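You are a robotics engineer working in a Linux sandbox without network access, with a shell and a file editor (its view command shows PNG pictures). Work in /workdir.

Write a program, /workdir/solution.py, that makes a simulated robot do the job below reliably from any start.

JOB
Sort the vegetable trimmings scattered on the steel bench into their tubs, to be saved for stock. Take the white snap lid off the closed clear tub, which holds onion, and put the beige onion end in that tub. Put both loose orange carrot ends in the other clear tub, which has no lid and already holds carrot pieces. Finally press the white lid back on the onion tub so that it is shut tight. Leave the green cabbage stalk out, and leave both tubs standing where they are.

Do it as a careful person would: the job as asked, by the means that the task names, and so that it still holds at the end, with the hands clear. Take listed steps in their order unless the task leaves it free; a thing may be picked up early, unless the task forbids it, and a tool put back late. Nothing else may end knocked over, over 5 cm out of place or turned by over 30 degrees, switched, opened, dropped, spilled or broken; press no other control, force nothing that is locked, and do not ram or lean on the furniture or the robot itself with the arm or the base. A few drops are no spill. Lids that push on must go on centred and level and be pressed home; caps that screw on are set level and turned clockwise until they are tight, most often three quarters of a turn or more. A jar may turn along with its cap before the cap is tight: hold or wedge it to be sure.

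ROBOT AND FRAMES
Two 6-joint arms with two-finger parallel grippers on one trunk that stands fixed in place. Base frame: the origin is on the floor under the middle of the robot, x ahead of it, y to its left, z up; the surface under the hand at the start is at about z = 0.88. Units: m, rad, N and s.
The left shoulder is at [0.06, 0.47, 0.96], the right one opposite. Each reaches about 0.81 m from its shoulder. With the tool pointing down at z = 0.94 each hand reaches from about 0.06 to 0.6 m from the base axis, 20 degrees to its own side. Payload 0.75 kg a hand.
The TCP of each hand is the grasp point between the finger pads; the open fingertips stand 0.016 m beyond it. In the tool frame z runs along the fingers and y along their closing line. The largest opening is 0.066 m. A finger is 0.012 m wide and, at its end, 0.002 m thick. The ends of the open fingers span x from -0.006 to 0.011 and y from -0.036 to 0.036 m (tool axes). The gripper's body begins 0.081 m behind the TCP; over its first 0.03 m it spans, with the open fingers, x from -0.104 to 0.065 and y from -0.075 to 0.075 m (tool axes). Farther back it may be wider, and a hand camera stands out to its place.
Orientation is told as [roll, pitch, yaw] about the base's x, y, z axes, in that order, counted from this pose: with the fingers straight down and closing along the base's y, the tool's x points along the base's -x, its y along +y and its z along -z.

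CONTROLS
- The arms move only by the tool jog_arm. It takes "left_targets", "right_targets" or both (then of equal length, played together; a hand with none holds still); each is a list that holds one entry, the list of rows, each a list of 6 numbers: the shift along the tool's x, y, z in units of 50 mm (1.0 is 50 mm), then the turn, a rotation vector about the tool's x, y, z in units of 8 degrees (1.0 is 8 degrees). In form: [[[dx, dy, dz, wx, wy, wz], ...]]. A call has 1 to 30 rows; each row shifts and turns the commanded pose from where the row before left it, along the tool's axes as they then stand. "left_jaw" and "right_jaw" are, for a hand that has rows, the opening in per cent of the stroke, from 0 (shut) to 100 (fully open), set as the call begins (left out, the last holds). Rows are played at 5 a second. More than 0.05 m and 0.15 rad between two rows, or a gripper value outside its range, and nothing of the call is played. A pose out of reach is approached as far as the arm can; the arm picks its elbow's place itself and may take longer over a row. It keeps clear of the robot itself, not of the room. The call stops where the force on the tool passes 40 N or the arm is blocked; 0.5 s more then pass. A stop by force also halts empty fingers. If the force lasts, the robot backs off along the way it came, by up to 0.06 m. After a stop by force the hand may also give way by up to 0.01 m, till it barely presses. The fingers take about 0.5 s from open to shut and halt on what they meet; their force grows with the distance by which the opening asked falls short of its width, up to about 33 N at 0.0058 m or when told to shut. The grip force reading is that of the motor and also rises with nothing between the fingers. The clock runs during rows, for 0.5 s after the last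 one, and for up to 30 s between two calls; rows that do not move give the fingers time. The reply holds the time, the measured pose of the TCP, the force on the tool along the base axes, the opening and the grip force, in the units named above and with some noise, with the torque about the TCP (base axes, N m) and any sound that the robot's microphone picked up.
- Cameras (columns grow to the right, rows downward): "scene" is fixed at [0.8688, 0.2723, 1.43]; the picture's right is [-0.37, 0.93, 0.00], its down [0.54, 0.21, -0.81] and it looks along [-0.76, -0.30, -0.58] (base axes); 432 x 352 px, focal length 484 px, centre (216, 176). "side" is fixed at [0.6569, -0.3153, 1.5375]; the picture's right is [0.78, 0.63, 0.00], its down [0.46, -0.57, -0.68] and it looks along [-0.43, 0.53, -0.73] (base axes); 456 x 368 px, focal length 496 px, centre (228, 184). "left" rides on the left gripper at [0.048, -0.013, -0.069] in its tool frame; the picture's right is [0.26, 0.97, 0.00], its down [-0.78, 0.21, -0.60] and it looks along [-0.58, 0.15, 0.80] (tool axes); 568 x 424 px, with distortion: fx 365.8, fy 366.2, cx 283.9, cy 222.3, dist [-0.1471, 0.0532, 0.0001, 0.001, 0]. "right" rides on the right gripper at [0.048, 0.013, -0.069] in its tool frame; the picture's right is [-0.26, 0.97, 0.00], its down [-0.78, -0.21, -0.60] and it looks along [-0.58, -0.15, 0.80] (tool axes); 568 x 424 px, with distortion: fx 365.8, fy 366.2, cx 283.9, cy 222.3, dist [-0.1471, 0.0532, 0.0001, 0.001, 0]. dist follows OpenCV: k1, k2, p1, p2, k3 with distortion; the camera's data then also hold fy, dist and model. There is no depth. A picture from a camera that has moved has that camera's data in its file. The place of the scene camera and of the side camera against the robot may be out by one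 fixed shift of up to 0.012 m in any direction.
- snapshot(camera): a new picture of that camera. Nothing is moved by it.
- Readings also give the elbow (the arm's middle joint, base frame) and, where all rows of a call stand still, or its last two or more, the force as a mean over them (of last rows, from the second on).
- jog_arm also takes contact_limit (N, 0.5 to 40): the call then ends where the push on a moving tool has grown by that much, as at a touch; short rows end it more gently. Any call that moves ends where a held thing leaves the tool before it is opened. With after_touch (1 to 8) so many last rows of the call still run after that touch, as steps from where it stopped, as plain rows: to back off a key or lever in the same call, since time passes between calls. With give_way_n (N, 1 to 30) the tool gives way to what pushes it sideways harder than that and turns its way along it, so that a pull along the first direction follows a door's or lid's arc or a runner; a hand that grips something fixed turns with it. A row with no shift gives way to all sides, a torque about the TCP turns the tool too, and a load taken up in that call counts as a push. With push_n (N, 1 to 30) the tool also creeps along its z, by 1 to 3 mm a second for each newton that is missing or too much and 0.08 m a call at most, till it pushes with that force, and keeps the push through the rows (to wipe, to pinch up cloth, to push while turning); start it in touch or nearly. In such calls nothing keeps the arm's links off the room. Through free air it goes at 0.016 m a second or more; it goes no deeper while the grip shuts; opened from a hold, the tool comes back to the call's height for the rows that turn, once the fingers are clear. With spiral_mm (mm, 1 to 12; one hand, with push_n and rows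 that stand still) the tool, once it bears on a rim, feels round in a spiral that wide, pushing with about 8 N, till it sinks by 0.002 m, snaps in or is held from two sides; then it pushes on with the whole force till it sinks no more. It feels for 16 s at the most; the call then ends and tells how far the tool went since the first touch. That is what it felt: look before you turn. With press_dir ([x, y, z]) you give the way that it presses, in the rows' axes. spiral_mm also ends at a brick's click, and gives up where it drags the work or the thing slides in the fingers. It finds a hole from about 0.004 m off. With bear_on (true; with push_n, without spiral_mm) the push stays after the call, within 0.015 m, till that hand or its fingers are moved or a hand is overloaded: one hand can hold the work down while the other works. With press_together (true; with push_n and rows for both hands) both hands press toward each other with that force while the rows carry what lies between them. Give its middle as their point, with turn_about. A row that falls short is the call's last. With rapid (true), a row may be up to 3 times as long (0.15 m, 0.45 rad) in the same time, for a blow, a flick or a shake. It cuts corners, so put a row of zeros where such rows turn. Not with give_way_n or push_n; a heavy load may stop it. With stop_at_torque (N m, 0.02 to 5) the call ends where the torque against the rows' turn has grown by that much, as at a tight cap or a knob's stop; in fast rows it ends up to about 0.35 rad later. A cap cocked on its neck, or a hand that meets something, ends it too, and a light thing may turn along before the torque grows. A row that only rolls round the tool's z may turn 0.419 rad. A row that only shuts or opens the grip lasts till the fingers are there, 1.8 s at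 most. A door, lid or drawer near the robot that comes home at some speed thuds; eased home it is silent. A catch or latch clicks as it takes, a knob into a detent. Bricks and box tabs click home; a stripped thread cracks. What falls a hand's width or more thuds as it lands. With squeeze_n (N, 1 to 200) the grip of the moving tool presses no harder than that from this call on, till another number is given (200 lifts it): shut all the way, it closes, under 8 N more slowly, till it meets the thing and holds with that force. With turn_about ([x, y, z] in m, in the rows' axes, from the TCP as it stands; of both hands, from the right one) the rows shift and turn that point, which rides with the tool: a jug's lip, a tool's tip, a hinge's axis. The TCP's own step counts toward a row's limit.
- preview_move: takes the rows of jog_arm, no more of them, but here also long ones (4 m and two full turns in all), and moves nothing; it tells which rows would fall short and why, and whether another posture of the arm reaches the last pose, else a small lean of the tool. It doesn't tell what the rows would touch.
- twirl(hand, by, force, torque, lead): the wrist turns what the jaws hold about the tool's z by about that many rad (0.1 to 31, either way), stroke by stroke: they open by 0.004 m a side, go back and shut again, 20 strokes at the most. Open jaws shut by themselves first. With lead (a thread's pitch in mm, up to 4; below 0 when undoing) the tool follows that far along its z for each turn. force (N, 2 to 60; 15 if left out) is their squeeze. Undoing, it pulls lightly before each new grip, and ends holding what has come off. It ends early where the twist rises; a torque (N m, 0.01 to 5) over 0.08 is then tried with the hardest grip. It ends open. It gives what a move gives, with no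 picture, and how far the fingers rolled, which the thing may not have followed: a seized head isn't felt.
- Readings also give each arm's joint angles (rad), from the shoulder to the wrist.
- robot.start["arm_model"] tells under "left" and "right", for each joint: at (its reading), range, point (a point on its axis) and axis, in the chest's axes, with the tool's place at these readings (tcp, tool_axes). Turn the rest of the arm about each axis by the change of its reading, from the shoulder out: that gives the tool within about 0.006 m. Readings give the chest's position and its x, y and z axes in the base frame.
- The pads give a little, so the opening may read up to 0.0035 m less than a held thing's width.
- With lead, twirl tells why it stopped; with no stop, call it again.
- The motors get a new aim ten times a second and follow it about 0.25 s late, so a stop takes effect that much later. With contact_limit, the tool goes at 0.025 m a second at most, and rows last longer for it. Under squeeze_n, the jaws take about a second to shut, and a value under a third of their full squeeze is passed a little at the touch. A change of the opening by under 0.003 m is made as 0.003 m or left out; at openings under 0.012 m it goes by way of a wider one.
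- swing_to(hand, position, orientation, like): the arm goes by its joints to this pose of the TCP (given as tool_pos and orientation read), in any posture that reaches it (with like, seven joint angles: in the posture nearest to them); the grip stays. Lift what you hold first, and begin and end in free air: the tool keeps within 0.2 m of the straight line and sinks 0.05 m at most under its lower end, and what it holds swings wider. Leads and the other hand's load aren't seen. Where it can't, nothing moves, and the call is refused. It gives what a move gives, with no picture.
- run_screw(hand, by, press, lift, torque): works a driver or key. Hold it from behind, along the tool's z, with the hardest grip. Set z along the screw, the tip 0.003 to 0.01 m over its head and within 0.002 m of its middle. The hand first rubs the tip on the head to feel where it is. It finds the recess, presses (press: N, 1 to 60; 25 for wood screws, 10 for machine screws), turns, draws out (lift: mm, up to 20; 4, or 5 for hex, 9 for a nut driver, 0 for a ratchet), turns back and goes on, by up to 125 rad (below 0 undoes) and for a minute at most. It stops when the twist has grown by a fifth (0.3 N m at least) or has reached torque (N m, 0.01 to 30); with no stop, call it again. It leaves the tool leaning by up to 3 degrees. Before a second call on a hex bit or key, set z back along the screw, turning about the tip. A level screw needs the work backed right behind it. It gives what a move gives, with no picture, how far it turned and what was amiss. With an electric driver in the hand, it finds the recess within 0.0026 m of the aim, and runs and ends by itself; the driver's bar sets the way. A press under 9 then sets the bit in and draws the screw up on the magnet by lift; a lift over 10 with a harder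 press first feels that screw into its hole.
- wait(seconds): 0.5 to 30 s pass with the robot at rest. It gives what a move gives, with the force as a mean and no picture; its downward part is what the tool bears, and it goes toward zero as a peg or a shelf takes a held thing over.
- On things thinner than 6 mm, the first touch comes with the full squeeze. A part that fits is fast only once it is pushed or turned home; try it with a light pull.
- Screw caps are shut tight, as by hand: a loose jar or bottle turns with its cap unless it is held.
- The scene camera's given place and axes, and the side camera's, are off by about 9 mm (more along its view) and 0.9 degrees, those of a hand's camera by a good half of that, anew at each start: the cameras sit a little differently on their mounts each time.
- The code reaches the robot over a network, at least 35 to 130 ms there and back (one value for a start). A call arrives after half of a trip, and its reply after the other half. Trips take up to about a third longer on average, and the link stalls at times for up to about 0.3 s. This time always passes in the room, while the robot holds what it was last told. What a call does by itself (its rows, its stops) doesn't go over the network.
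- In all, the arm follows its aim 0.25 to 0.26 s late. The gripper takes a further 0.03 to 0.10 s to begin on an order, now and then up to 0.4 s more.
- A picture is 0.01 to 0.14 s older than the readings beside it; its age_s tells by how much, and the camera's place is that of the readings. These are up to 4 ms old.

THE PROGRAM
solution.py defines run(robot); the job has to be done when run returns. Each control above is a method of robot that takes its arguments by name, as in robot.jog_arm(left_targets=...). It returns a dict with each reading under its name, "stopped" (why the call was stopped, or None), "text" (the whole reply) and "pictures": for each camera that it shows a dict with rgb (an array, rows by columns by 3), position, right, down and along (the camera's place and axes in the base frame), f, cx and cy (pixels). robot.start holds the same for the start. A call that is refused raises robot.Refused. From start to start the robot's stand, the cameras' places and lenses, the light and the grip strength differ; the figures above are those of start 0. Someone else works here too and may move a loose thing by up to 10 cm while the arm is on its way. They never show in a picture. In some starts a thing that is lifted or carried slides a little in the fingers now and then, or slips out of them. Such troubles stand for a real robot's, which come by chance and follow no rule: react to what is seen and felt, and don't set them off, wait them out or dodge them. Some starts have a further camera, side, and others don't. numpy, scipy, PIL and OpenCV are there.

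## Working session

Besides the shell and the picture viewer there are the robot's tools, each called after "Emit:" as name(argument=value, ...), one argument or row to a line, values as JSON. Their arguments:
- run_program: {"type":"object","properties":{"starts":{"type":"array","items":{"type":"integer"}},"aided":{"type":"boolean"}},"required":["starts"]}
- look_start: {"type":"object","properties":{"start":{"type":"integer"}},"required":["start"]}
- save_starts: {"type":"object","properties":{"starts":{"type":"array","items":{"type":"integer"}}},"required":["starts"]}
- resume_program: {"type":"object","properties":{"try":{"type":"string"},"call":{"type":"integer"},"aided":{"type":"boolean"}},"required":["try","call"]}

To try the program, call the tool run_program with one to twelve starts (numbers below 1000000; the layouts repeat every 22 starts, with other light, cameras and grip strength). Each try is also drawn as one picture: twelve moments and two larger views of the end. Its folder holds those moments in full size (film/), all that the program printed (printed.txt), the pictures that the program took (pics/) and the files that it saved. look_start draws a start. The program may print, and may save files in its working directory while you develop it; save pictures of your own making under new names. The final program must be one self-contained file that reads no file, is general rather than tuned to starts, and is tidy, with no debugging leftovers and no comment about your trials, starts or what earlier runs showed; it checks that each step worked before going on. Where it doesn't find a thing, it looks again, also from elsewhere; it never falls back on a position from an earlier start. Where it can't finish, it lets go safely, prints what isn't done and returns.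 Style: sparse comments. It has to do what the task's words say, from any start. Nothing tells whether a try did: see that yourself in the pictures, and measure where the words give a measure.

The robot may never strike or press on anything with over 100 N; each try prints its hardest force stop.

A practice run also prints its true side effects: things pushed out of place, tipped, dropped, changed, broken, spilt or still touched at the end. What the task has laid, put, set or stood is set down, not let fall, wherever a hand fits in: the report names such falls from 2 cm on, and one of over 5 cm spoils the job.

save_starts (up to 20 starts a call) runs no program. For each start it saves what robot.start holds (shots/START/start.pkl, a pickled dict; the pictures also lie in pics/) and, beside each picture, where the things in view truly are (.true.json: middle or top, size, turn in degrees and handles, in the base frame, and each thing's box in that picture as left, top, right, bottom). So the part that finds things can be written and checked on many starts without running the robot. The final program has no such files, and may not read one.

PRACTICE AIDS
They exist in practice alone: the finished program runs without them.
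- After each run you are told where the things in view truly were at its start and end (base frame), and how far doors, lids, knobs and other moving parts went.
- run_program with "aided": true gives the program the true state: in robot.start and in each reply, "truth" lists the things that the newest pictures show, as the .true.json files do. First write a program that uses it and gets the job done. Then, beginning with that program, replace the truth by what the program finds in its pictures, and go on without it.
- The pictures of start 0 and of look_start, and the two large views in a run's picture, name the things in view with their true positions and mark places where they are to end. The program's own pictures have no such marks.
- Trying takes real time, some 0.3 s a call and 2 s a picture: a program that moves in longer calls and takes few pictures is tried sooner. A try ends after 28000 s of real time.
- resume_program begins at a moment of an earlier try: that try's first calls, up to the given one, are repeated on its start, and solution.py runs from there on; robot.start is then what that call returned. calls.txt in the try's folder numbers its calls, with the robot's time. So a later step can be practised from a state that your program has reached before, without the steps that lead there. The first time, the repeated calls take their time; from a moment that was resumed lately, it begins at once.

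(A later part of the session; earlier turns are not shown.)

```bash
cd /workdir; cp /tmp/final_a.py solution.py; python3 /tmp/tr.py 044_start204 134 240 full | cut -c1-220 | head -220
```

```text
#134 left pic 
    open tub [-0.849 1.4839 1.57 ] 0.85 134
#135 travel<look_at left n=4 p=[0.3078,0.0879,1.1202] F=[1.2,-0.6,-5.8] w=0.0659 t=243.4
#136 left pic 
    pieces [('carrot',T,([0.451,0.108]),176,0.47)]
#137 travel<look_at left n=5 p=[0.3416,0.2182,1.1431] F=[-1.5,1.1,-10.6] w=0.0659 t=245.8
#138 left pic 
    pieces [('carrot',T,([0.35 ,0.154]),6,0.47),('carrot',T,([0.451,0.109]),176,0.48),('carrot',F,([0.494,0.275]),173,0.45),('cabbage',F,([0.369,0.357]),165,-0.11)]
#139 travel<look_at left n=7 p=[0.3395,0.3803,1.1426] F=[11.7,-5.3,10.2] w=0.0659 t=248.6
#140 left pic 
    pieces [('carrot',F,([0.35 ,0.155]),7,0.42),('carrot',F,([0.495,0.272]),167,0.44),('cabbage',T,([0.366,0.359]),169,-0.1)]
#141 travel<look_at left n=12 p=[0.3089,0.0859,1.1149] F=[-6.6,14.3,-8.1] w=0.0659 t=252.5
#142 left pic 
    pieces [('carrot',T,([0.45,0.11]),175,0.47)]
    plan 1.3 0.0 lean 0 z 0.896 stretch 0.5491
#143 travel<pick left n=9 p=[0.449,0.0953,0.9931] F=[-22.3,21.8,-10.5] w=0.0659 t=255.9
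#144 left pic 
    pieces [('carrot',T,([0.449,0.11 ]),170,0.5)]
    plan 1.5 0.4 lean 0 z 0.896 stretch 0.5488
#145 travel<pick left n=2 p=[0.452,0.0947,0.9597] F=[23.0,-22.5,5.6] w=0.0536 t=258.0
#146 move<pick left n=3 p=[0.4509,0.0937,0.9252] F=[2.7,-2.1,6.0] w=0.0536 t=259.2
#147 move<pick left n=4 p=[0.4507,0.0943,0.8951] F=[6.7,-8.2,13.2] w=0.0536 t=260.6
    grasp miss [0.5196 0.1763 -0.4485]
#148 grip<pick left n=6 p=[0.4535,0.0943,0.8953] F=[11.2,-10.4,10.1] w=0.0281 t=264.3
#149 move<pick left n=9 p=[0.4516,0.0938,1.0236] F=[-23.7,23.8,-13.5] w=0.0281 t=266.7
    plan 2.5 2.3 lean 5 z 0.9201 stretch 0.4329
#150 travel<hover_over left n=12 p=[0.4238,0.2564,1.0445] F=[16.1,-10.7,5.6] w=0.0281 t=272.9
#151 left pic carrot end[.422,.269,1.034]/21
    open tub [-12.3436 -18.35 3.6249] 0.52 30
#152 travel<look_at left n=8 p=[0.3528,0.159,1.0636] F=[-8.5,11.7,-7.3] w=0.0281 t=275.7
#153 left pic carrot end[.349,.171,1.054]/26
    open tub [-19.1121 21.5604 0.294 ] 0.26 27
#154 travel<look_at left n=11 p=[0.2595,0.253,1.0217] F=[6.2,-10.2,6.1] w=0.0281 t=279.0
#155 left pic carrot end[.266,.272,1.005]/14 tub lid[.485,-.217,1.033]/25
    open tub [-16.1819 26.9221 -0.1186] 0.34 32
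#156 travel<look_at left n=26 p=[0.4435,0.2135,1.0915] F=[-14.3,9.3,-11.1] w=0.0281 t=285.2
#157 left pic carrot end[.443,.214,1.079]/47
    open tub [16.1766 28.2224 2.6458] 0.26 28
#158 travel<look_at left n=14 p=[0.1954,-0.0151,1.085] F=[-2.9,15.6,-8.5] w=0.0281 t=289.1
#159 left pic carrot end[.204,.002,1.071]/37
#160 travel<look_at left n=4 p=[0.2547,0.0981,1.1068] F=[5.9,-13.4,4.8] w=0.0281 t=291.5
#161 left pic carrot end[.255,.115,1.096]/28
#162 travel<look_at left n=7 p=[0.3486,0.2226,1.1121] F=[-4.2,3.4,-11.1] w=0.0281 t=294.4
#163 left pic carrot end[.343,.233,1.103]/25
#164 travel<look_at left n=13 p=[0.1316,0.0441,1.1041] F=[0.8,-3.7,7.7] w=0.0281 t=298.5
#165 left pic carrot end[.137,.063,1.094]/28
#166 travel<look_at left n=5 p=[0.1871,0.1601,1.1077] F=[5.2,-15.0,6.3] w=0.0281 t=301.1
#167 left pic carrot end[.185,.178,1.1]/24
#168 travel<look_at left n=6 p=[0.3337,0.0474,1.0799] F=[-7.7,14.7,-8.7] w=0.0281 t=303.9
#169 left pic carrot end[.339,.062,1.065]/37
#170 travel<look_at left n=9 p=[0.0933,-0.0512,1.0842] F=[0.8,17.3,-8.3] w=0.0281 t=307.4
#171 left pic carrot end[.105,-.034,1.071]/38
#172 travel<look_at left n=14 p=[0.2552,0.2881,1.1131] F=[8.8,-10.5,6.6] w=0.0281 t=311.8
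#173 left pic carrot end[.248,.296,1.104]/26
#174 travel<look_at left n=10 p=[0.42,0.1875,1.0577] F=[-15.5,10.9,-8.1] w=0.0278 t=315.3
#175 left pic carrot end[.417,.197,1.048]/25
    open tub [4.2305 3.1153 1.6684] 0.78 93
    plan 1.8 1.7 lean 5 z 0.9206 stretch 0.4645
#176 travel<hover_over left n=5 p=[0.4767,0.2893,1.0416] F=[19.9,-9.6,6.4] w=0.0278 t=320.4
#177 left pic carrot end[.471,.295,1.031]/27
    open tub [2.8279 -1.0422 0.1128] 0.88 58
#178 move<put left n=4 p=[0.4858,0.291,0.9953] F=[3.5,-1.3,7.5] w=0.0278 t=322.2
#179 move<put left n=4 p=[0.4867,0.2858,0.9566] F=[5.1,0.0,6.6] w=0.0278 t=323.6
#180 move<put left n=4 p=[0.4864,0.287,0.9384] F=[3.5,-2.5,5.8] w=0.0278 t=325.1
#181 move<put left n=4 p=[0.487,0.2865,0.9218] F=[3.6,-1.4,7.1] w=0.0278 t=326.5
    put miss [-0.7175 0.0776 0.4832]
#182 scene pic carrot end[.481,.293,.911]/27
    TRUE put tub[453 -26 921]/0 lid[485 -217 1033]/25
#183 grip<put left n=5 p=[0.4867,0.287,0.9199] F=[-0.3,0.4,5.0] w=0.0348 t=328.3
#184 move<put left n=11 p=[0.483,0.288,1.0411] F=[-0.5,1.7,-9.8] w=0.0348 t=331.1
#185 left pic tub[.481,.291,.921]/0 carrot end[.478,.304,.893]/30
    open tub [1.8687 -1.423 0.4547] 0.96 81
#186 travel<look_at left n=10 p=[0.3089,0.087,1.118] F=[-0.9,0.5,-8.5] w=0.0659 t=334.1
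#187 left pic 
    pieces []
#188 travel<look_at left n=5 p=[0.3416,0.2175,1.1438] F=[2.2,-3.0,-4.6] w=0.0659 t=336.4
#189 left pic 
    pieces [('carrot',T,([0.349,0.154]),6,0.47),('cabbage',F,([0.371,0.352]),162,-0.1)]
    plan 0.2 0.0 lean 0 z 0.896 stretch 0.4517
#190 travel<pick left n=7 p=[0.3529,0.1461,0.992] F=[3.3,-2.0,7.4] w=0.0659 t=339.6
#191 left pic 
    pieces [('carrot',T,([0.348,0.154]),7,0.45)]
    plan 0.0 0.0 lean 0 z 0.896 stretch 0.4512
#192 travel<pick left n=1 p=[0.3511,0.1395,0.9646] F=[2.2,-2.3,7.0] w=0.0562 t=341.4
#193 move<pick left n=3 p=[0.351,0.139,0.9215] F=[2.2,-3.1,7.1] w=0.0562 t=342.7
#194 move<pick left n=4 p=[0.3509,0.1405,0.8956] F=[2.0,-3.2,7.9] w=0.0562 t=344.1
    grasp miss [0.0197 0.6469 0.0567]
#195 grip<pick left n=6 p=[0.3538,0.1417,0.8954] F=[3.4,-2.8,6.7] w=0.03 t=347.5
#196 move<pick left n=9 p=[0.3524,0.1378,1.0267] F=[-1.2,3.9,-11.0] w=0.03 t=350.0
    plan 2.6 2.5 lean 5 z 0.9248 stretch 0.4013
#197 travel<hover_over left n=10 p=[0.4329,0.3727,1.0404] F=[16.7,-5.5,7.0] w=0.03 t=355.5
#198 left pic carrot end[.431,.376,1.03]/13
    open tub [1.8932 13.2426 1.798 ] 0.41 23
#199 travel<look_at left n=12 p=[0.3935,0.2634,1.0713] F=[-10.1,9.4,-10.5] w=0.03 t=359.1
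#200 left pic carrot end[.392,.268,1.063]/19
    open tub [-4.629 1.1413 -2.9039] 0.17 22
#201 travel<look_at left n=11 p=[0.2755,0.3286,1.0151] F=[7.2,-8.3,6.1] w=0.03 t=362.4
#202 left pic carrot end[.278,.34,.999]/26
    open tub [8.9541 8.4515 2.1736] 0.31 38
#203 travel<look_at left n=24 p=[0.4602,0.3354,1.0974] F=[-13.1,3.0,-9.0] w=0.03 t=368.2
#204 left pic carrot end[.464,.335,1.086]/36
    open tub [6.7264 -29.0722 6.0417] 0.3 26
#205 travel<look_at left n=18 p=[0.197,-0.0174,1.0846] F=[-3.0,19.0,-9.4] w=0.03 t=372.9
#206 left pic carrot end[.206,-.005,1.073]/38
#207 travel<look_at left n=4 p=[0.2555,0.0971,1.0992] F=[6.3,-16.6,7.2] w=0.03 t=375.2
#208 left pic carrot end[.259,.11,1.09]/23
#209 travel<look_at left n=7 p=[0.3479,0.2222,1.1133] F=[0.0,-0.6,-9.6] w=0.03 t=378.2
#210 left pic carrot end[.347,.23,1.106]/16
#211 travel<look_at left n=13 p=[0.1346,0.0453,1.1093] F=[1.0,-5.7,9.9] w=0.03 t=382.3
#212 left pic carrot end[.14,.06,1.101]/25
#213 travel<look_at left n=5 p=[0.1856,0.1608,1.1023] F=[4.6,-14.4,5.5] w=0.03 t=384.9
#214 left pic carrot end[.187,.175,1.096]/13
#215 travel<look_at left n=6 p=[0.3329,0.0457,1.0885] F=[-9.3,15.2,-7.3] w=0.03 t=387.7
#216 left pic carrot end[.341,.057,1.076]/39
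#217 travel<look_at left n=9 p=[0.0994,-0.0501,1.0855] F=[0.1,19.0,-9.2] w=0.03 t=391.0
#218 left pic carrot end[.11,-.037,1.075]/38
#219 travel<look_at left n=14 p=[0.2545,0.2885,1.1073] F=[8.0,-8.8,6.9] w=0.03 t=395.4
#220 left pic carrot end[.252,.295,1.099]/15
#221 travel<look_at left n=9 p=[0.4136,0.1899,1.0669] F=[-13.5,10.1,-7.6] w=0.03 t=398.8
#222 left pic carrot end[.415,.196,1.056]/24
    open tub [-0.3119 2.7677 2.2969] 0.78 96
    plan 2.7 2.6 lean 5 z 0.9207 stretch 0.4659
#223 travel<hover_over left n=5 p=[0.4794,0.2859,1.0396] F=[-18.0,8.7,-10.2] w=0.03 t=403.9
#224 left pic carrot end[.478,.291,1.03]/17
    open tub [2.608 -1.3155 0.1899] 0.88 52
#225 move<put left n=3 p=[0.4838,0.2873,0.9916] F=[3.3,-2.2,7.1] w=0.03 t=405.5
#226 move<put left n=3 p=[0.4863,0.287,0.9567] F=[4.7,-2.9,6.2] w=0.03 t=406.8
#227 move<put left n=4 p=[0.4887,0.2857,0.9398] F=[4.3,-2.5,6.0] w=0.03 t=408.2
#228 move<put left n=4 p=[0.4895,0.285,0.9218] F=[7.0,-4.1,9.8] w=0.03 t=409.8
    put miss [1.0262 0.5572 0.4337]
#229 scene pic carrot end[.488,.29,.913]/13 carrot end[.478,.304,.893]/29
    TRUE put tub[453 -26 921]/0 lid[485 -217 1033]/25
#230 grip<put left n=5 p=[0.4894,0.2852,0.9208] F=[0.6,-0.1,4.4] w=0.0366 t=411.7
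#231 move<put left n=11 p=[0.4836,0.2877,1.0371] F=[-1.6,1.0,-10.4] w=0.0366 t=414.6
#232 left pic carrot end[.488,.292,.908]/17 tub[.482,.292,.921]/0 carrot end[.478,.308,.892]/24
    open tub [0.2663 0.6196 0.1481] 0.85 72
#233 travel<look_at left n=10 p=[0.3093,0.0857,1.1202] F=[6.1,-8.9,2.9] w=0.0659 t=417.8
#234 left pic 
    pieces []
#235 travel<look_at left n=5 p=[0.34,0.2172,1.1432] F=[4.5,-4.9,-2.1] w=0.0659 t=420.2
#236 left pic 
    pieces [('cabbage',F,([0.371,0.353]),162,-0.11)]
#237 travel<look_at left n=7 p=[0.3384,0.3785,1.1426] F=[12.6,-5.6,11.3] w=0.0659 t=422.9
#238 left pic 
    pieces [('cabbage',T,([0.364,0.36 ]),167,-0.1)]
#239 travel<look_at left n=10 p=[0.3821,0.0458,1.0555] F=[-11.2,16.3,-6.7] w=0.0659 t=426.3
#240 left pic 
    open tub [-0.2463 1.317 1.6733] 0.85 135
```

```bash
cd /workdir; python3 /tmp/tr.py 044_start204 0 134 full | cut -c1-200 | head -260
```

```text
#1 travel<park right n=12 p=[0.3023,-0.3823,1.1585] F=[10.1,4.1,10.2] w=0.0659 t=3.2
#2 travel<look_at left n=8 p=[0.3079,0.0994,1.1246] F=[10.4,-18.3,12.6] w=0.0659 t=5.5
#3 left pic left tub[.45,-.02,.921]/0 onion end[.349,.059,.89]/9 carrot end[.352,.153,.889]/15 tub[.45,.24,.921]/0 carrot end[.455,.11,.888]/24 tub lid[.45,-.02,.961]/0
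#4 travel<look_at left n=4 p=[0.3814,0.0442,1.0785] F=[1.9,-3.5,7.5] w=0.0659 t=9.3
#5 left pic 
#6 travel<look_at left n=13 p=[0.3889,0.0509,1.0725] F=[13.2,-16.7,7.0] w=0.0659 t=13.7
#7 left pic 
#8 travel<look_at left n=17 p=[0.3863,0.0302,1.0886] F=[-12.7,15.4,-10.5] w=0.0659 t=19.0
#9 left pic 
    circle [((0.79),79),((0.9),97),((0.74),84)]
#10 travel<park left n=11 p=[0.3053,0.3838,1.1507] F=[10.8,-4.6,9.0] w=0.0659 t=22.9
    cal [0.4284 -0.0322 0.9607] [0. -0.1 0.2 3.9 2.7 1.6] [0.4 0.4 0.5] 1.0
#11 travel<look_at right n=10 p=[0.3609,-0.09,1.0723] F=[-9.5,-14.3,-7.2] w=0.0659 t=25.7
#12 right pic right tub[.45,-.02,.921]/0
#13 travel<look_at right n=13 p=[0.3493,-0.1228,1.0483] F=[8.0,13.4,3.2] w=0.0659 t=30.2
#14 right pic 
#15 travel<look_at right n=29 p=[0.3654,-0.0704,1.0815] F=[-12.0,-13.5,-8.9] w=0.0659 t=37.9
#16 right pic 
    circle [((0.93),108),((0.94),101),((0.78),84)]
#17 travel<park right n=10 p=[0.3055,-0.3821,1.1518] F=[9.8,4.9,8.8] w=0.0659 t=41.7
    cal [0.4454 -0.0192 0.9609] [0.7 -0.3 0.3 -0.3 -0.3 1.1] [0.5 0.4 0.5 0.6 0.3 0.6] 1.0
#18 travel<look_at left n=12 p=[0.308,0.0819,1.1166] F=[-8.1,15.9,-9.3] w=0.0659 t=45.1
#19 left pic 
#20 travel<look_at left n=5 p=[0.34,0.222,1.1431] F=[10.6,-10.4,7.2] w=0.0659 t=48.1
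#21 left pic 
#22 travel<look_at left n=3 p=[0.407,0.255,1.0855] F=[2.7,-3.1,7.6] w=0.0659 t=50.9
#23 left pic 
    open tub [-1.0402 1.2634 1.2671] 0.82 128
#24 travel<park left n=6 p=[0.314,0.3813,1.1517] F=[11.2,-5.7,9.9] w=0.0659 t=53.4
#25 travel<reach_rim right n=12 p=[0.4692,-0.1228,1.0751] F=[-16.9,-8.1,-4.9] w=0.0659 t=56.5
#26 right pic 
    side [-2.4 0.9 -1. ] [-0.3 0.3] 0.92 83
#27 move<reach_rim right n=3 p=[0.4704,-0.1278,1.048] F=[3.9,1.0,6.0] w=0.0659 t=59.0
#28 right pic 
    side [0.1 1.6 0.3] [-0.1 0.2] 0.92 83
#29 move<reach_rim right n=3 p=[0.4649,-0.1121,1.0169] F=[0.2,0.2,4.4] w=0.0659 t=61.7
#30 right pic 
    side [0.6 0.3 -0.5] [-0. 0.4] 0.95 78
#31 move<reach_rim right n=2 p=[0.4676,-0.0987,0.989] F=[-9.4,-5.4,2.7] w=0.0659 t=64.0
#32 travel<reach_rim left n=11 p=[0.4235,0.0695,1.0721] F=[-12.6,11.2,-3.7] w=0.0659 t=66.9
#33 left pic 
    side [3.2 5.1 -1.5] [0.5 -0.7] 0.83 84
#34 move<reach_rim left n=3 p=[0.4268,0.083,1.0358] F=[2.4,-3.3,5.7] w=0.0659 t=69.8
#35 left pic 
    side [0.2 -0. -1.1] [0.7 0. ] 0.85 80
#36 move<reach_rim left n=3 p=[0.4228,0.0669,1.0023] F=[3.2,-3.3,6.0] w=0.0659 t=72.9
#37 left pic 
    side [0.5 -0.5 -0.9] [0.4 -0.1] 0.79 67
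#38 move<reach_rim left n=2 p=[0.4214,0.0494,0.9943] F=[-9.9,3.7,11.4] w=0.0659 t=75.8
#39 along_rim<beside_rim left n=4 p=[0.4225,0.0527,0.9652] F=[4.2,-4.0,7.9] w=0.0659 right n=4 p=[0.4671,-0.0971,0.9888] F=[16.1,6.1,-1.7] w=0.0659 t=77.4
    rim (4,0.072,-0.008,14,0) [([70.9,-1. ,-8.2]),([71.1,-1.9,-16. ])]
#40 right pic tub[.456,.24,.941]/44
#41 left pic tub[.456,.24,.942]/45
    near [(([0.9,-0.1,0.8]),(0.95),([0.3,0.5])),(([0.6,-1.1,-0.4]),(0.94),([0.7,1. ]))]
#42 along_rim<pry left n=3 p=[0.4232,0.0541,0.963] F=[3.0,-4.7,6.2] w=0.0659 right n=3 p=[0.4672,-0.0999,0.9865] F=[1.3,1.3,4.4] w=0.0659 t=82.9  ['the left wrist leant on something,up to 4 N']
    rim (3,0.07,-0.01,8,0) [([69.8,0. ,-10.6]),([71.4,1.2,-15.9])]
#43 along_rim<pry left n=3 p=[0.4262,0.0497,0.9658] F=[-12.3,10.2,2.5] w=0.0659 right n=3 p=[0.4696,-0.0918,0.9902] F=[-16.4,-8.4,2.4] w=0.0659 t=84.2
    rim (3,0.063,-0.01,8,0) [([62.1,-3.6,-6.8]),([66.4,3.9,-13. ])]
#44 along_rim<pry left n=3 p=[0.4241,0.0394,0.9699] F=[-13.0,9.9,2.2] w=0.0659 right n=3 p=[0.4652,-0.085,0.9892] F=[5.7,0.4,4.9] w=0.0659 t=85.4
    rim (3,0.056,-0.01,8,0) [([54.5,-0.4,-7.8]),([56.3,0.1,-8.9])]
#45 along_rim<pry left n=4 p=[0.4227,0.0395,0.9744] F=[-1.9,1.7,-9.8] w=0.0659 right n=4 p=[0.4659,-0.0873,0.9926] F=[8.5,4.8,-7.1] w=0.0659 t=86.9
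    rim (4,0.056,0.001,8,0) [([57.2,-0.8,-4.5]),([56.9,-1.8,-4.6])]
#46 along_rim<pry left n=3 p=[0.4245,0.036,0.9793] F=[-14.0,25.8,1.8] w=0.0659 right n=3 p=[0.4611,-0.0859,0.9927] F=[0.6,-13.9,-9.2] w=0.0659 t=88.1
    rim (3,0.054,0.001,8,10) [([53.2,4.2,-4.4]),([55. ,-0.8,0.4])]
#47 along_rim<pry left n=10 p=[0.4235,0.0352,0.971] F=[3.7,-4.1,5.3] w=0.0659 right n=10 p=[0.4657,-0.0883,0.99] F=[2.9,1.7,4.6] w=0.0659 t=90.8
    rim (4,0.055,-0.009,8,0) [([56. ,-0.3,-7. ]),([54.5,-1.1,-7.9])]
    PRY 10 0.0541
#48 along_rim<beside_rim left n=4 p=[0.4231,0.0536,0.969] F=[14.4,-10.1,-5.9] w=0.0659 right n=4 p=[0.4681,-0.0995,0.9863] F=[3.5,2.5,-7.0] w=0.0659 t=92.2
    rim (4,0.072,-0.008,14,0) [([73.3,-0.9,-11.6]),([73.1,-1.4,-11.9])]
#49 right pic right tub[.45,-.023,.921]/0 tub[.481,.293,.921]/0 tub lid[.45,-.023,.961]/0
#50 left pic left tub[.45,-.023,.921]/0
    near [(([-0.6,-3.1,-0.3]),(0.93),([0.3,0.5])),(([0.1,-3.3,-0.1]),(0.89),([0.6,1.1]))]
#51 along_rim<pry left n=3 p=[0.4216,0.0499,0.97] F=[2.6,-3.8,5.4] w=0.0659 right n=3 p=[0.4667,-0.1025,0.9893] F=[2.7,2.9,4.9] w=0.0659 t=97.8
    rim (3,0.07,-0.01,8,0) [([69.2,-0.1,-7.4]),([70.2,0.3,-8.5])]
#52 along_rim<pry left n=3 p=[0.4228,0.0428,0.9681] F=[-12.5,10.5,1.8] w=0.0659 right n=3 p=[0.4642,-0.0956,0.9851] F=[1.1,0.0,4.6] w=0.0659 t=99.0
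    rim (3,0.063,-0.01,8,0) [([62. ,1.7,-11.6]),([63.2,-0.1,-10.6])]
#53 along_rim<pry left n=3 p=[0.4232,0.036,0.9686] F=[-12.0,10.2,2.3] w=0.0659 right n=3 p=[0.4648,-0.0891,0.987] F=[-16.1,-8.4,2.1] w=0.0659 t=100.3
    rim (3,0.056,-0.01,8,0) [([55.5,0. ,-9.7]),([56.5,-0.9,-10.2])]
#54 along_rim<pry left n=4 p=[0.4243,0.0348,0.976] F=[-2.8,2.2,-10.7] w=0.0659 right n=4 p=[0.4636,-0.0893,0.9939] F=[-1.7,-1.5,-8.6] w=0.0659 t=101.7
    rim (4,0.056,0.001,8,0) [([56. ,1. ,-2.8]),([55.4,-1. ,-3. ])]
#55 along_rim<pry left n=3 p=[0.4248,0.0342,0.9786] F=[14.5,4.5,-6.5] w=0.0659 right n=3 p=[0.4646,-0.0869,0.9978] F=[-0.3,-18.9,-7.5] w=0.0659 t=103.0
    rim (3,0.054,0.001,8,12) [([54.7,-0.5,1.2]),([53.3,-0. ,-0.3])]
#56 along_rim<pry left n=11 p=[0.4251,0.0357,0.9713] F=[2.9,-2.2,5.2] w=0.0659 right n=11 p=[0.4648,-0.0875,0.9859] F=[3.4,1.5,5.6] w=0.0659 t=105.8  ['heard: pop']
    rim (4,0.055,-0.009,8,0) [([55.4,-0.6,-10.8]),([54.7,1.1,-7.6])]
    PRY 12 0.054 heard: pop
#57 along_rim<beside_rim left n=4 p=[0.4247,0.0495,0.9707] F=[14.3,-10.7,-6.1] w=0.0659 right n=4 p=[0.4666,-0.1022,0.9886] F=[-2.3,-0.4,-7.4] w=0.0659 t=107.5
    rim (4,0.072,-0.008,14,0) [([72.8,-0.1,-8.9]),([72.2,-0. ,-10.2])]
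#58 right pic right tub[.452,-.022,.921]/0 tub lid[.452,-.022,.962]/0
#59 left pic left tub[.452,-.022,.921]/0
    near [(([2. ,0.2,1.3]),(0.92),([0.2,0.5])),(([1.5,1.7,0.9]),(0.83),([2.6,-5.1]))]
#60 scene pic scene tub[.452,-.022,.921]/0
    TRUE popped tub[452 -22 921]/0 lid[452 -22 962]/0
#61 along_rim<pinch_lid left n=8 p=[0.4428,0.0106,1.0111] F=[-15.4,13.7,-3.6] w=0.0659 t=113.5
    rim (4,0.046,0.017,38,0) [([45.7,0.7,18.7])]
#62 along_rim<pinch_lid left n=4 p=[0.4418,0.0096,1.0004] F=[4.2,-3.0,6.0] w=0.0659 t=115.0
    rim (4,0.045,0.008,38,0) [([45. ,-0.4,8.1])]
#63 press<pinch_lid left n=2 p=[0.4417,0.0097,0.9982] F=[2.6,-1.7,11.9] w=0.0651 t=116.0
#64 along_rim<pinch_lid right n=3 p=[0.469,-0.1068,0.9884] F=[-2.3,-1.2,-7.9] w=0.0659 t=117.2
    rim (3,0.08,-0.01,18,0) [([80.1,0.7,-10.6])]
#65 along_rim<pinch_lid right n=3 p=[0.4696,-0.1,0.9883] F=[-16.0,-7.8,0.2] w=0.0659 t=118.5
    rim (3,0.073,-0.01,18,0) [([73.3,-1.2,-10.7])]
#66 along_rim<pinch_lid right n=3 p=[0.4683,-0.1002,0.999] F=[-1.1,-1.7,-9.0] w=0.0659 t=119.7
    rim (3,0.073,0.004,18,0) [([73.6,0. ,0. ])]
#67 along_rim<pinch_lid right n=3 p=[0.4689,-0.0983,0.9911] F=[3.8,-0.3,4.7] w=0.0659 t=121.0
    rim (3,0.072,-0.01,18,0) [([71.7,-1.2,-7.9])]
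#68 along_rim<pinch_lid right n=3 p=[0.4673,-0.0907,0.9894] F=[-16.2,-7.5,0.6] w=0.0659 t=122.2
    rim (3,0.064,-0.01,18,0) [([63.8,-0.6,-9.6])]
#69 along_rim<pinch_lid right n=3 p=[0.4649,-0.0822,0.9895] F=[-12.1,-7.9,1.4] w=0.0659 t=123.5
    rim (3,0.0555,-0.01,18,0) [([55. ,0.3,-9.5])]
#70 along_rim<pinch_lid right n=7 p=[0.465,-0.082,1.0049] F=[-0.3,0.3,-9.1] w=0.0659 t=125.5
    rim (7,0.055,0.009,18,0) [([54.9,0.5,6.1])]
#71 along_rim<pinch_lid right n=4 p=[0.4649,-0.0746,1.0062] F=[-13.7,-7.9,-0.5] w=0.0659 t=126.9
    rim (4,0.047,0.009,18,0) [([47.5,-0.8,7.4])]
#72 grip<pinch_lid right n=5 p=[0.4649,-0.0734,1.0073] F=[-10.8,-6.6,-0.5] w=0.007 t=129.1
#73 along_rim<pinch_lid left n=7 p=[0.4346,0.0775,1.0747] F=[15.4,-11.6,2.2] w=0.0659 t=131.2
    rim (4,0.11,0.085,35,0) [([110.7,1.1,83.6])]
#74 along_rim<pinch_lid right n=8 p=[0.4628,-0.0707,1.0627] F=[0.3,0.7,-9.1] w=0.0063 t=133.4
    rim (4,0.032,0.095,8,0) [([32.9,0.5,94.8])]
#75 move<shift right n=14 p=[0.4961,-0.2689,1.062] F=[-17.2,1.8,-1.6] w=0.0063 t=136.9
#76 travel<look_at left n=16 p=[0.3795,0.0431,1.0623] F=[-11.8,16.7,-10.5] w=0.0659 t=140.7
#77 left pic left tub[.453,-.026,.921]/0 tub lid[.484,-.215,1.039]/22
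    open tub [-0.5543 -4.4265 1.6915] 0.75 119
#78 travel<look_at left n=4 p=[0.3088,0.086,1.1199] F=[0.7,1.9,-10.6] w=0.0659 t=142.8
#79 left pic tub lid[.484,-.215,1.039]/23
    pieces [('carrot',T,([0.45 ,0.109]),176,0.47),('onion',F,([0.348,0.06 ]),175,0.06)]
#80 travel<look_at left n=5 p=[0.3421,0.2221,1.1432] F=[-1.5,0.1,-10.5] w=0.0659 t=145.7
#81 left pic tub lid[.485,-.215,1.039]/23
    pieces [('carrot',T,([0.35 ,0.153]),5,0.47),('carrot',T,([0.452,0.109]),176,0.48),('carrot',F,([0.495,0.275]),170,0.45),('cabbage',F,([0.37 ,0.357]),165,-0.11)]
#82 travel<look_at left n=7 p=[0.341,0.3786,1.1405] F=[13.0,-4.8,11.2] w=0.0659 t=148.8
#83 left pic tub lid[.485,-.216,1.039]/23
    pieces [('carrot',F,([0.35 ,0.153]),4,0.42),('carrot',F,([0.495,0.272]),166,0.44),('cabbage',T,([0.366,0.359]),169,-0.1)]
#84 travel<look_at left n=13 p=[0.2379,0.157,1.1333] F=[-5.8,12.1,-10.7] w=0.0659 t=153.2
#85 left pic tub lid[.485,-.216,1.038]/23
    pieces [('carrot',T,([0.349,0.154]),5,0.46),('carrot',F,([0.449,0.104]),23,0.45),('onion',T,([0.348,0.061]),173,0.05)]
    plan 0.4 0.2 lean 10 z 0.8971 stretch 0.4948
#86 travel<pick left n=8 p=[0.3491,0.0611,0.994] F=[-13.0,16.4,-3.6] w=0.0659 t=156.5
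#87 left pic tub lid[.485,-.216,1.038]/24
    pieces [('carrot',F,([0.448,0.099]),124,0.47),('onion',T,([0.347,0.061]),175,0.07)]
    plan 0.1 0.0 lean 0 z 0.896 stretch 0.5202
#88 travel<pick left n=3 p=[0.3458,0.0438,0.9647] F=[-12.8,20.5,-7.1] w=0.0581 t=158.8
#89 move<pick left n=3 p=[0.3469,0.0431,0.9192] F=[2.5,-5.5,6.2] w=0.0581 t=160.1
#90 move<pick left n=3 p=[0.3468,0.0467,0.8952] F=[2.5,-5.5,6.4] w=0.0581 t=161.3
    grasp miss [0.5494 1.3663 -0.3974]
#91 grip<pick left n=6 p=[0.3479,0.0466,0.8945] F=[6.5,-11.0,9.9] w=0.0329 t=164.5
#92 move<pick left n=9 p=[0.3459,0.0443,1.0296] F=[-14.3,22.7,-11.1] w=0.0326 t=167.0
    plan 22.1 14.8 lean 35 z 0.9515 stretch 0.5775
#93 travel<hover_over left n=12 p=[0.4482,-0.0293,1.0643] F=[-16.0,21.2,-8.4] w=0.0326 t=173.0
#94 left pic onion end[.459,-.02,1.054]/27 tub lid[.485,-.216,1.036]/24
    open tub [-14.1732 5.4259 2.0275] 0.41 14
#95 travel<look_at left n=6 p=[0.3229,-0.0628,1.0315] F=[9.8,-21.4,3.4] w=0.0326 t=175.2
#96 left pic onion end[.339,-.051,1.02]/31
    open tub [-4.2528 14.1176 -6.1948] 0.45 49
#97 travel<look_at left n=9 p=[0.3265,-0.0073,1.0125] F=[2.6,-8.2,6.9] w=0.0326 t=178.1
#98 left pic onion end[.338,.006,1.001]/28
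    open tub [-19.9768 15.9058 -10.5616] 0.44 47
#99 travel<look_at left n=26 p=[0.4305,-0.0267,1.1056] F=[5.8,-7.5,-1.6] w=0.0326 t=184.4
#100 left pic onion end[.444,-.021,1.097]/50 tub lid[.486,-.217,1.035]/24
    open tub [-9.8044 -12.1047 7.6641] 0.4 46
#101 travel<look_at left n=17 p=[0.1979,-0.0123,1.0806] F=[5.3,-19.4,6.7] w=0.0326 t=188.9
#102 left pic onion end[.209,.001,1.07]/17 tub lid[.486,-.217,1.035]/25
#103 travel<look_at left n=4 p=[0.2533,0.0995,1.104] F=[3.3,-9.8,-0.8] w=0.0326 t=191.3
#104 left pic onion end[.259,.113,1.096]/4
#105 travel<look_at left n=7 p=[0.3495,0.2209,1.1178] F=[-1.0,0.2,-7.3] w=0.0326 t=194.2
#106 left pic onion end[.35,.229,1.111]/8 tub lid[.486,-.217,1.034]/25
#107 travel<look_at left n=13 p=[0.1333,0.047,1.1072] F=[1.7,-5.0,9.5] w=0.0326 t=198.4
#108 left pic onion end[.142,.061,1.099]/6
#109 travel<look_at left n=5 p=[0.1861,0.1576,1.1019] F=[4.4,-15.0,6.4] w=0.0326 t=201.0
#110 left pic onion end[.189,.171,1.096]/10
#111 travel<look_at left n=8 p=[0.3006,-0.0394,1.0487] F=[-7.3,17.0,-6.4] w=0.0326 t=204.2
#112 left pic onion end[.315,-.028,1.038]/28
    open tub [0.6313 0.4673 2.213 ] 0.8 104
    plan 13.5 10.3 lean 30 z 0.9459 stretch 0.5624
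#113 travel<hover_over left n=6 p=[0.4242,-0.0161,1.0611] F=[-16.0,22.4,-10.8] w=0.0326 t=209.9
#114 left pic onion end[.433,-.007,1.052]/22
    open tub [3.6122 -2.1449 -0.2322] 0.91 49
#115 move<put left n=3 p=[0.4381,-0.0292,1.0223] F=[-15.7,22.1,-6.5] w=0.0326 t=211.6
#116 move<put left n=4 p=[0.445,-0.0409,0.9812] F=[1.0,-1.6,5.9] w=0.0326 t=213.0
#117 move<put left n=7 p=[0.4462,-0.0459,0.9698] F=[10.1,-15.3,3.0] w=0.0326 t=214.4 stopped in row 4 (left hand): the force on the tool changed by as much as was asked; the commanded pose now lies on
    put miss [-5.053 5.388 19.5783]
#118 scene pic scene tub[.453,-.026,.921]/0 onion end[.456,-.035,.96]/22 tub lid[.486,-.217,1.033]/25
    TRUE put tub[453 -26 921]/0 lid[486 -217 1033]/25
#119 move<put left n=9 p=[0.4283,-0.0172,1.0622] F=[0.1,-1.3,-8.7] w=0.0326 t=217.0
    plan 13.4 10.3 lean 30 z 0.9459 stretch 0.5616
#120 travel<hover_over left n=1 p=[0.429,-0.0113,1.063] F=[17.1,-26.1,9.1] w=0.0326 t=221.1
#121 left pic onion end[.438,-.002,1.053]/23 tub lid[.486,-.217,1.033]/26
    open tub [0.1713 -0.1782 -0.0252] 0.75 39
#122 travel<look_at left n=6 p=[0.3018,-0.0421,1.0492] F=[8.4,-20.1,4.7] w=0.0326 t=223.4
#123 left pic onion end[.316,-.03,1.038]/28
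    open tub [-2.9523 1.147 2.6374] 0.75 96
    plan 13.8 10.3 lean 30 z 0.9459 stretch 0.5636
#124 travel<hover_over left n=6 p=[0.4264,-0.0143,1.0656] F=[-16.2,21.9,-12.3] w=0.0326 t=229.2
#125 left pic onion end[.436,-.005,1.056]/23 tub lid[.485,-.217,1.033]/26
    open tub [3.4804 -1.3251 -0.1938] 0.84 43
#126 move<put left n=4 p=[0.4371,-0.0308,1.0205] F=[-15.1,21.3,-6.2] w=0.0326 t=231.1
#127 move<put left n=4 p=[0.4443,-0.0431,0.9879] F=[1.0,-2.8,6.0] w=0.0326 t=232.6
#128 move<put left n=8 p=[0.4499,-0.0491,0.9515] F=[-9.0,12.7,-6.1] w=0.0326 t=234.8 stopped in row 8 (left hand): the force on the tool changed by as much as was asked; the commanded pose now lies on
    put miss [-1.6186 2.6061 1.35 ]
#129 scene pic onion end[.46,-.039,.942]/22
    TRUE put tub[453 -26 921]/0 lid[485 -217 1033]/26
#130 grip<put left n=5 p=[0.4501,-0.0492,0.9553] F=[-11.9,16.1,-6.8] w=0.0396 t=236.8
#131 move<put left n=10 p=[0.4268,-0.0193,1.065] F=[14.5,-20.1,7.4] w=0.0396 t=239.4
#132 left pic onion end[.454,-.029,.908]/2
    open tub [-0.7227 0.1739 -2.5239] 0.79 46
#133 travel<look_at left n=5 p=[0.3809,0.0385,1.0611] F=[14.2,-18.2,7.5] w=0.0659 t=241.5
#134 left pic 
    open tub [-0.849 1.4839 1.57 ] 0.85 134
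```

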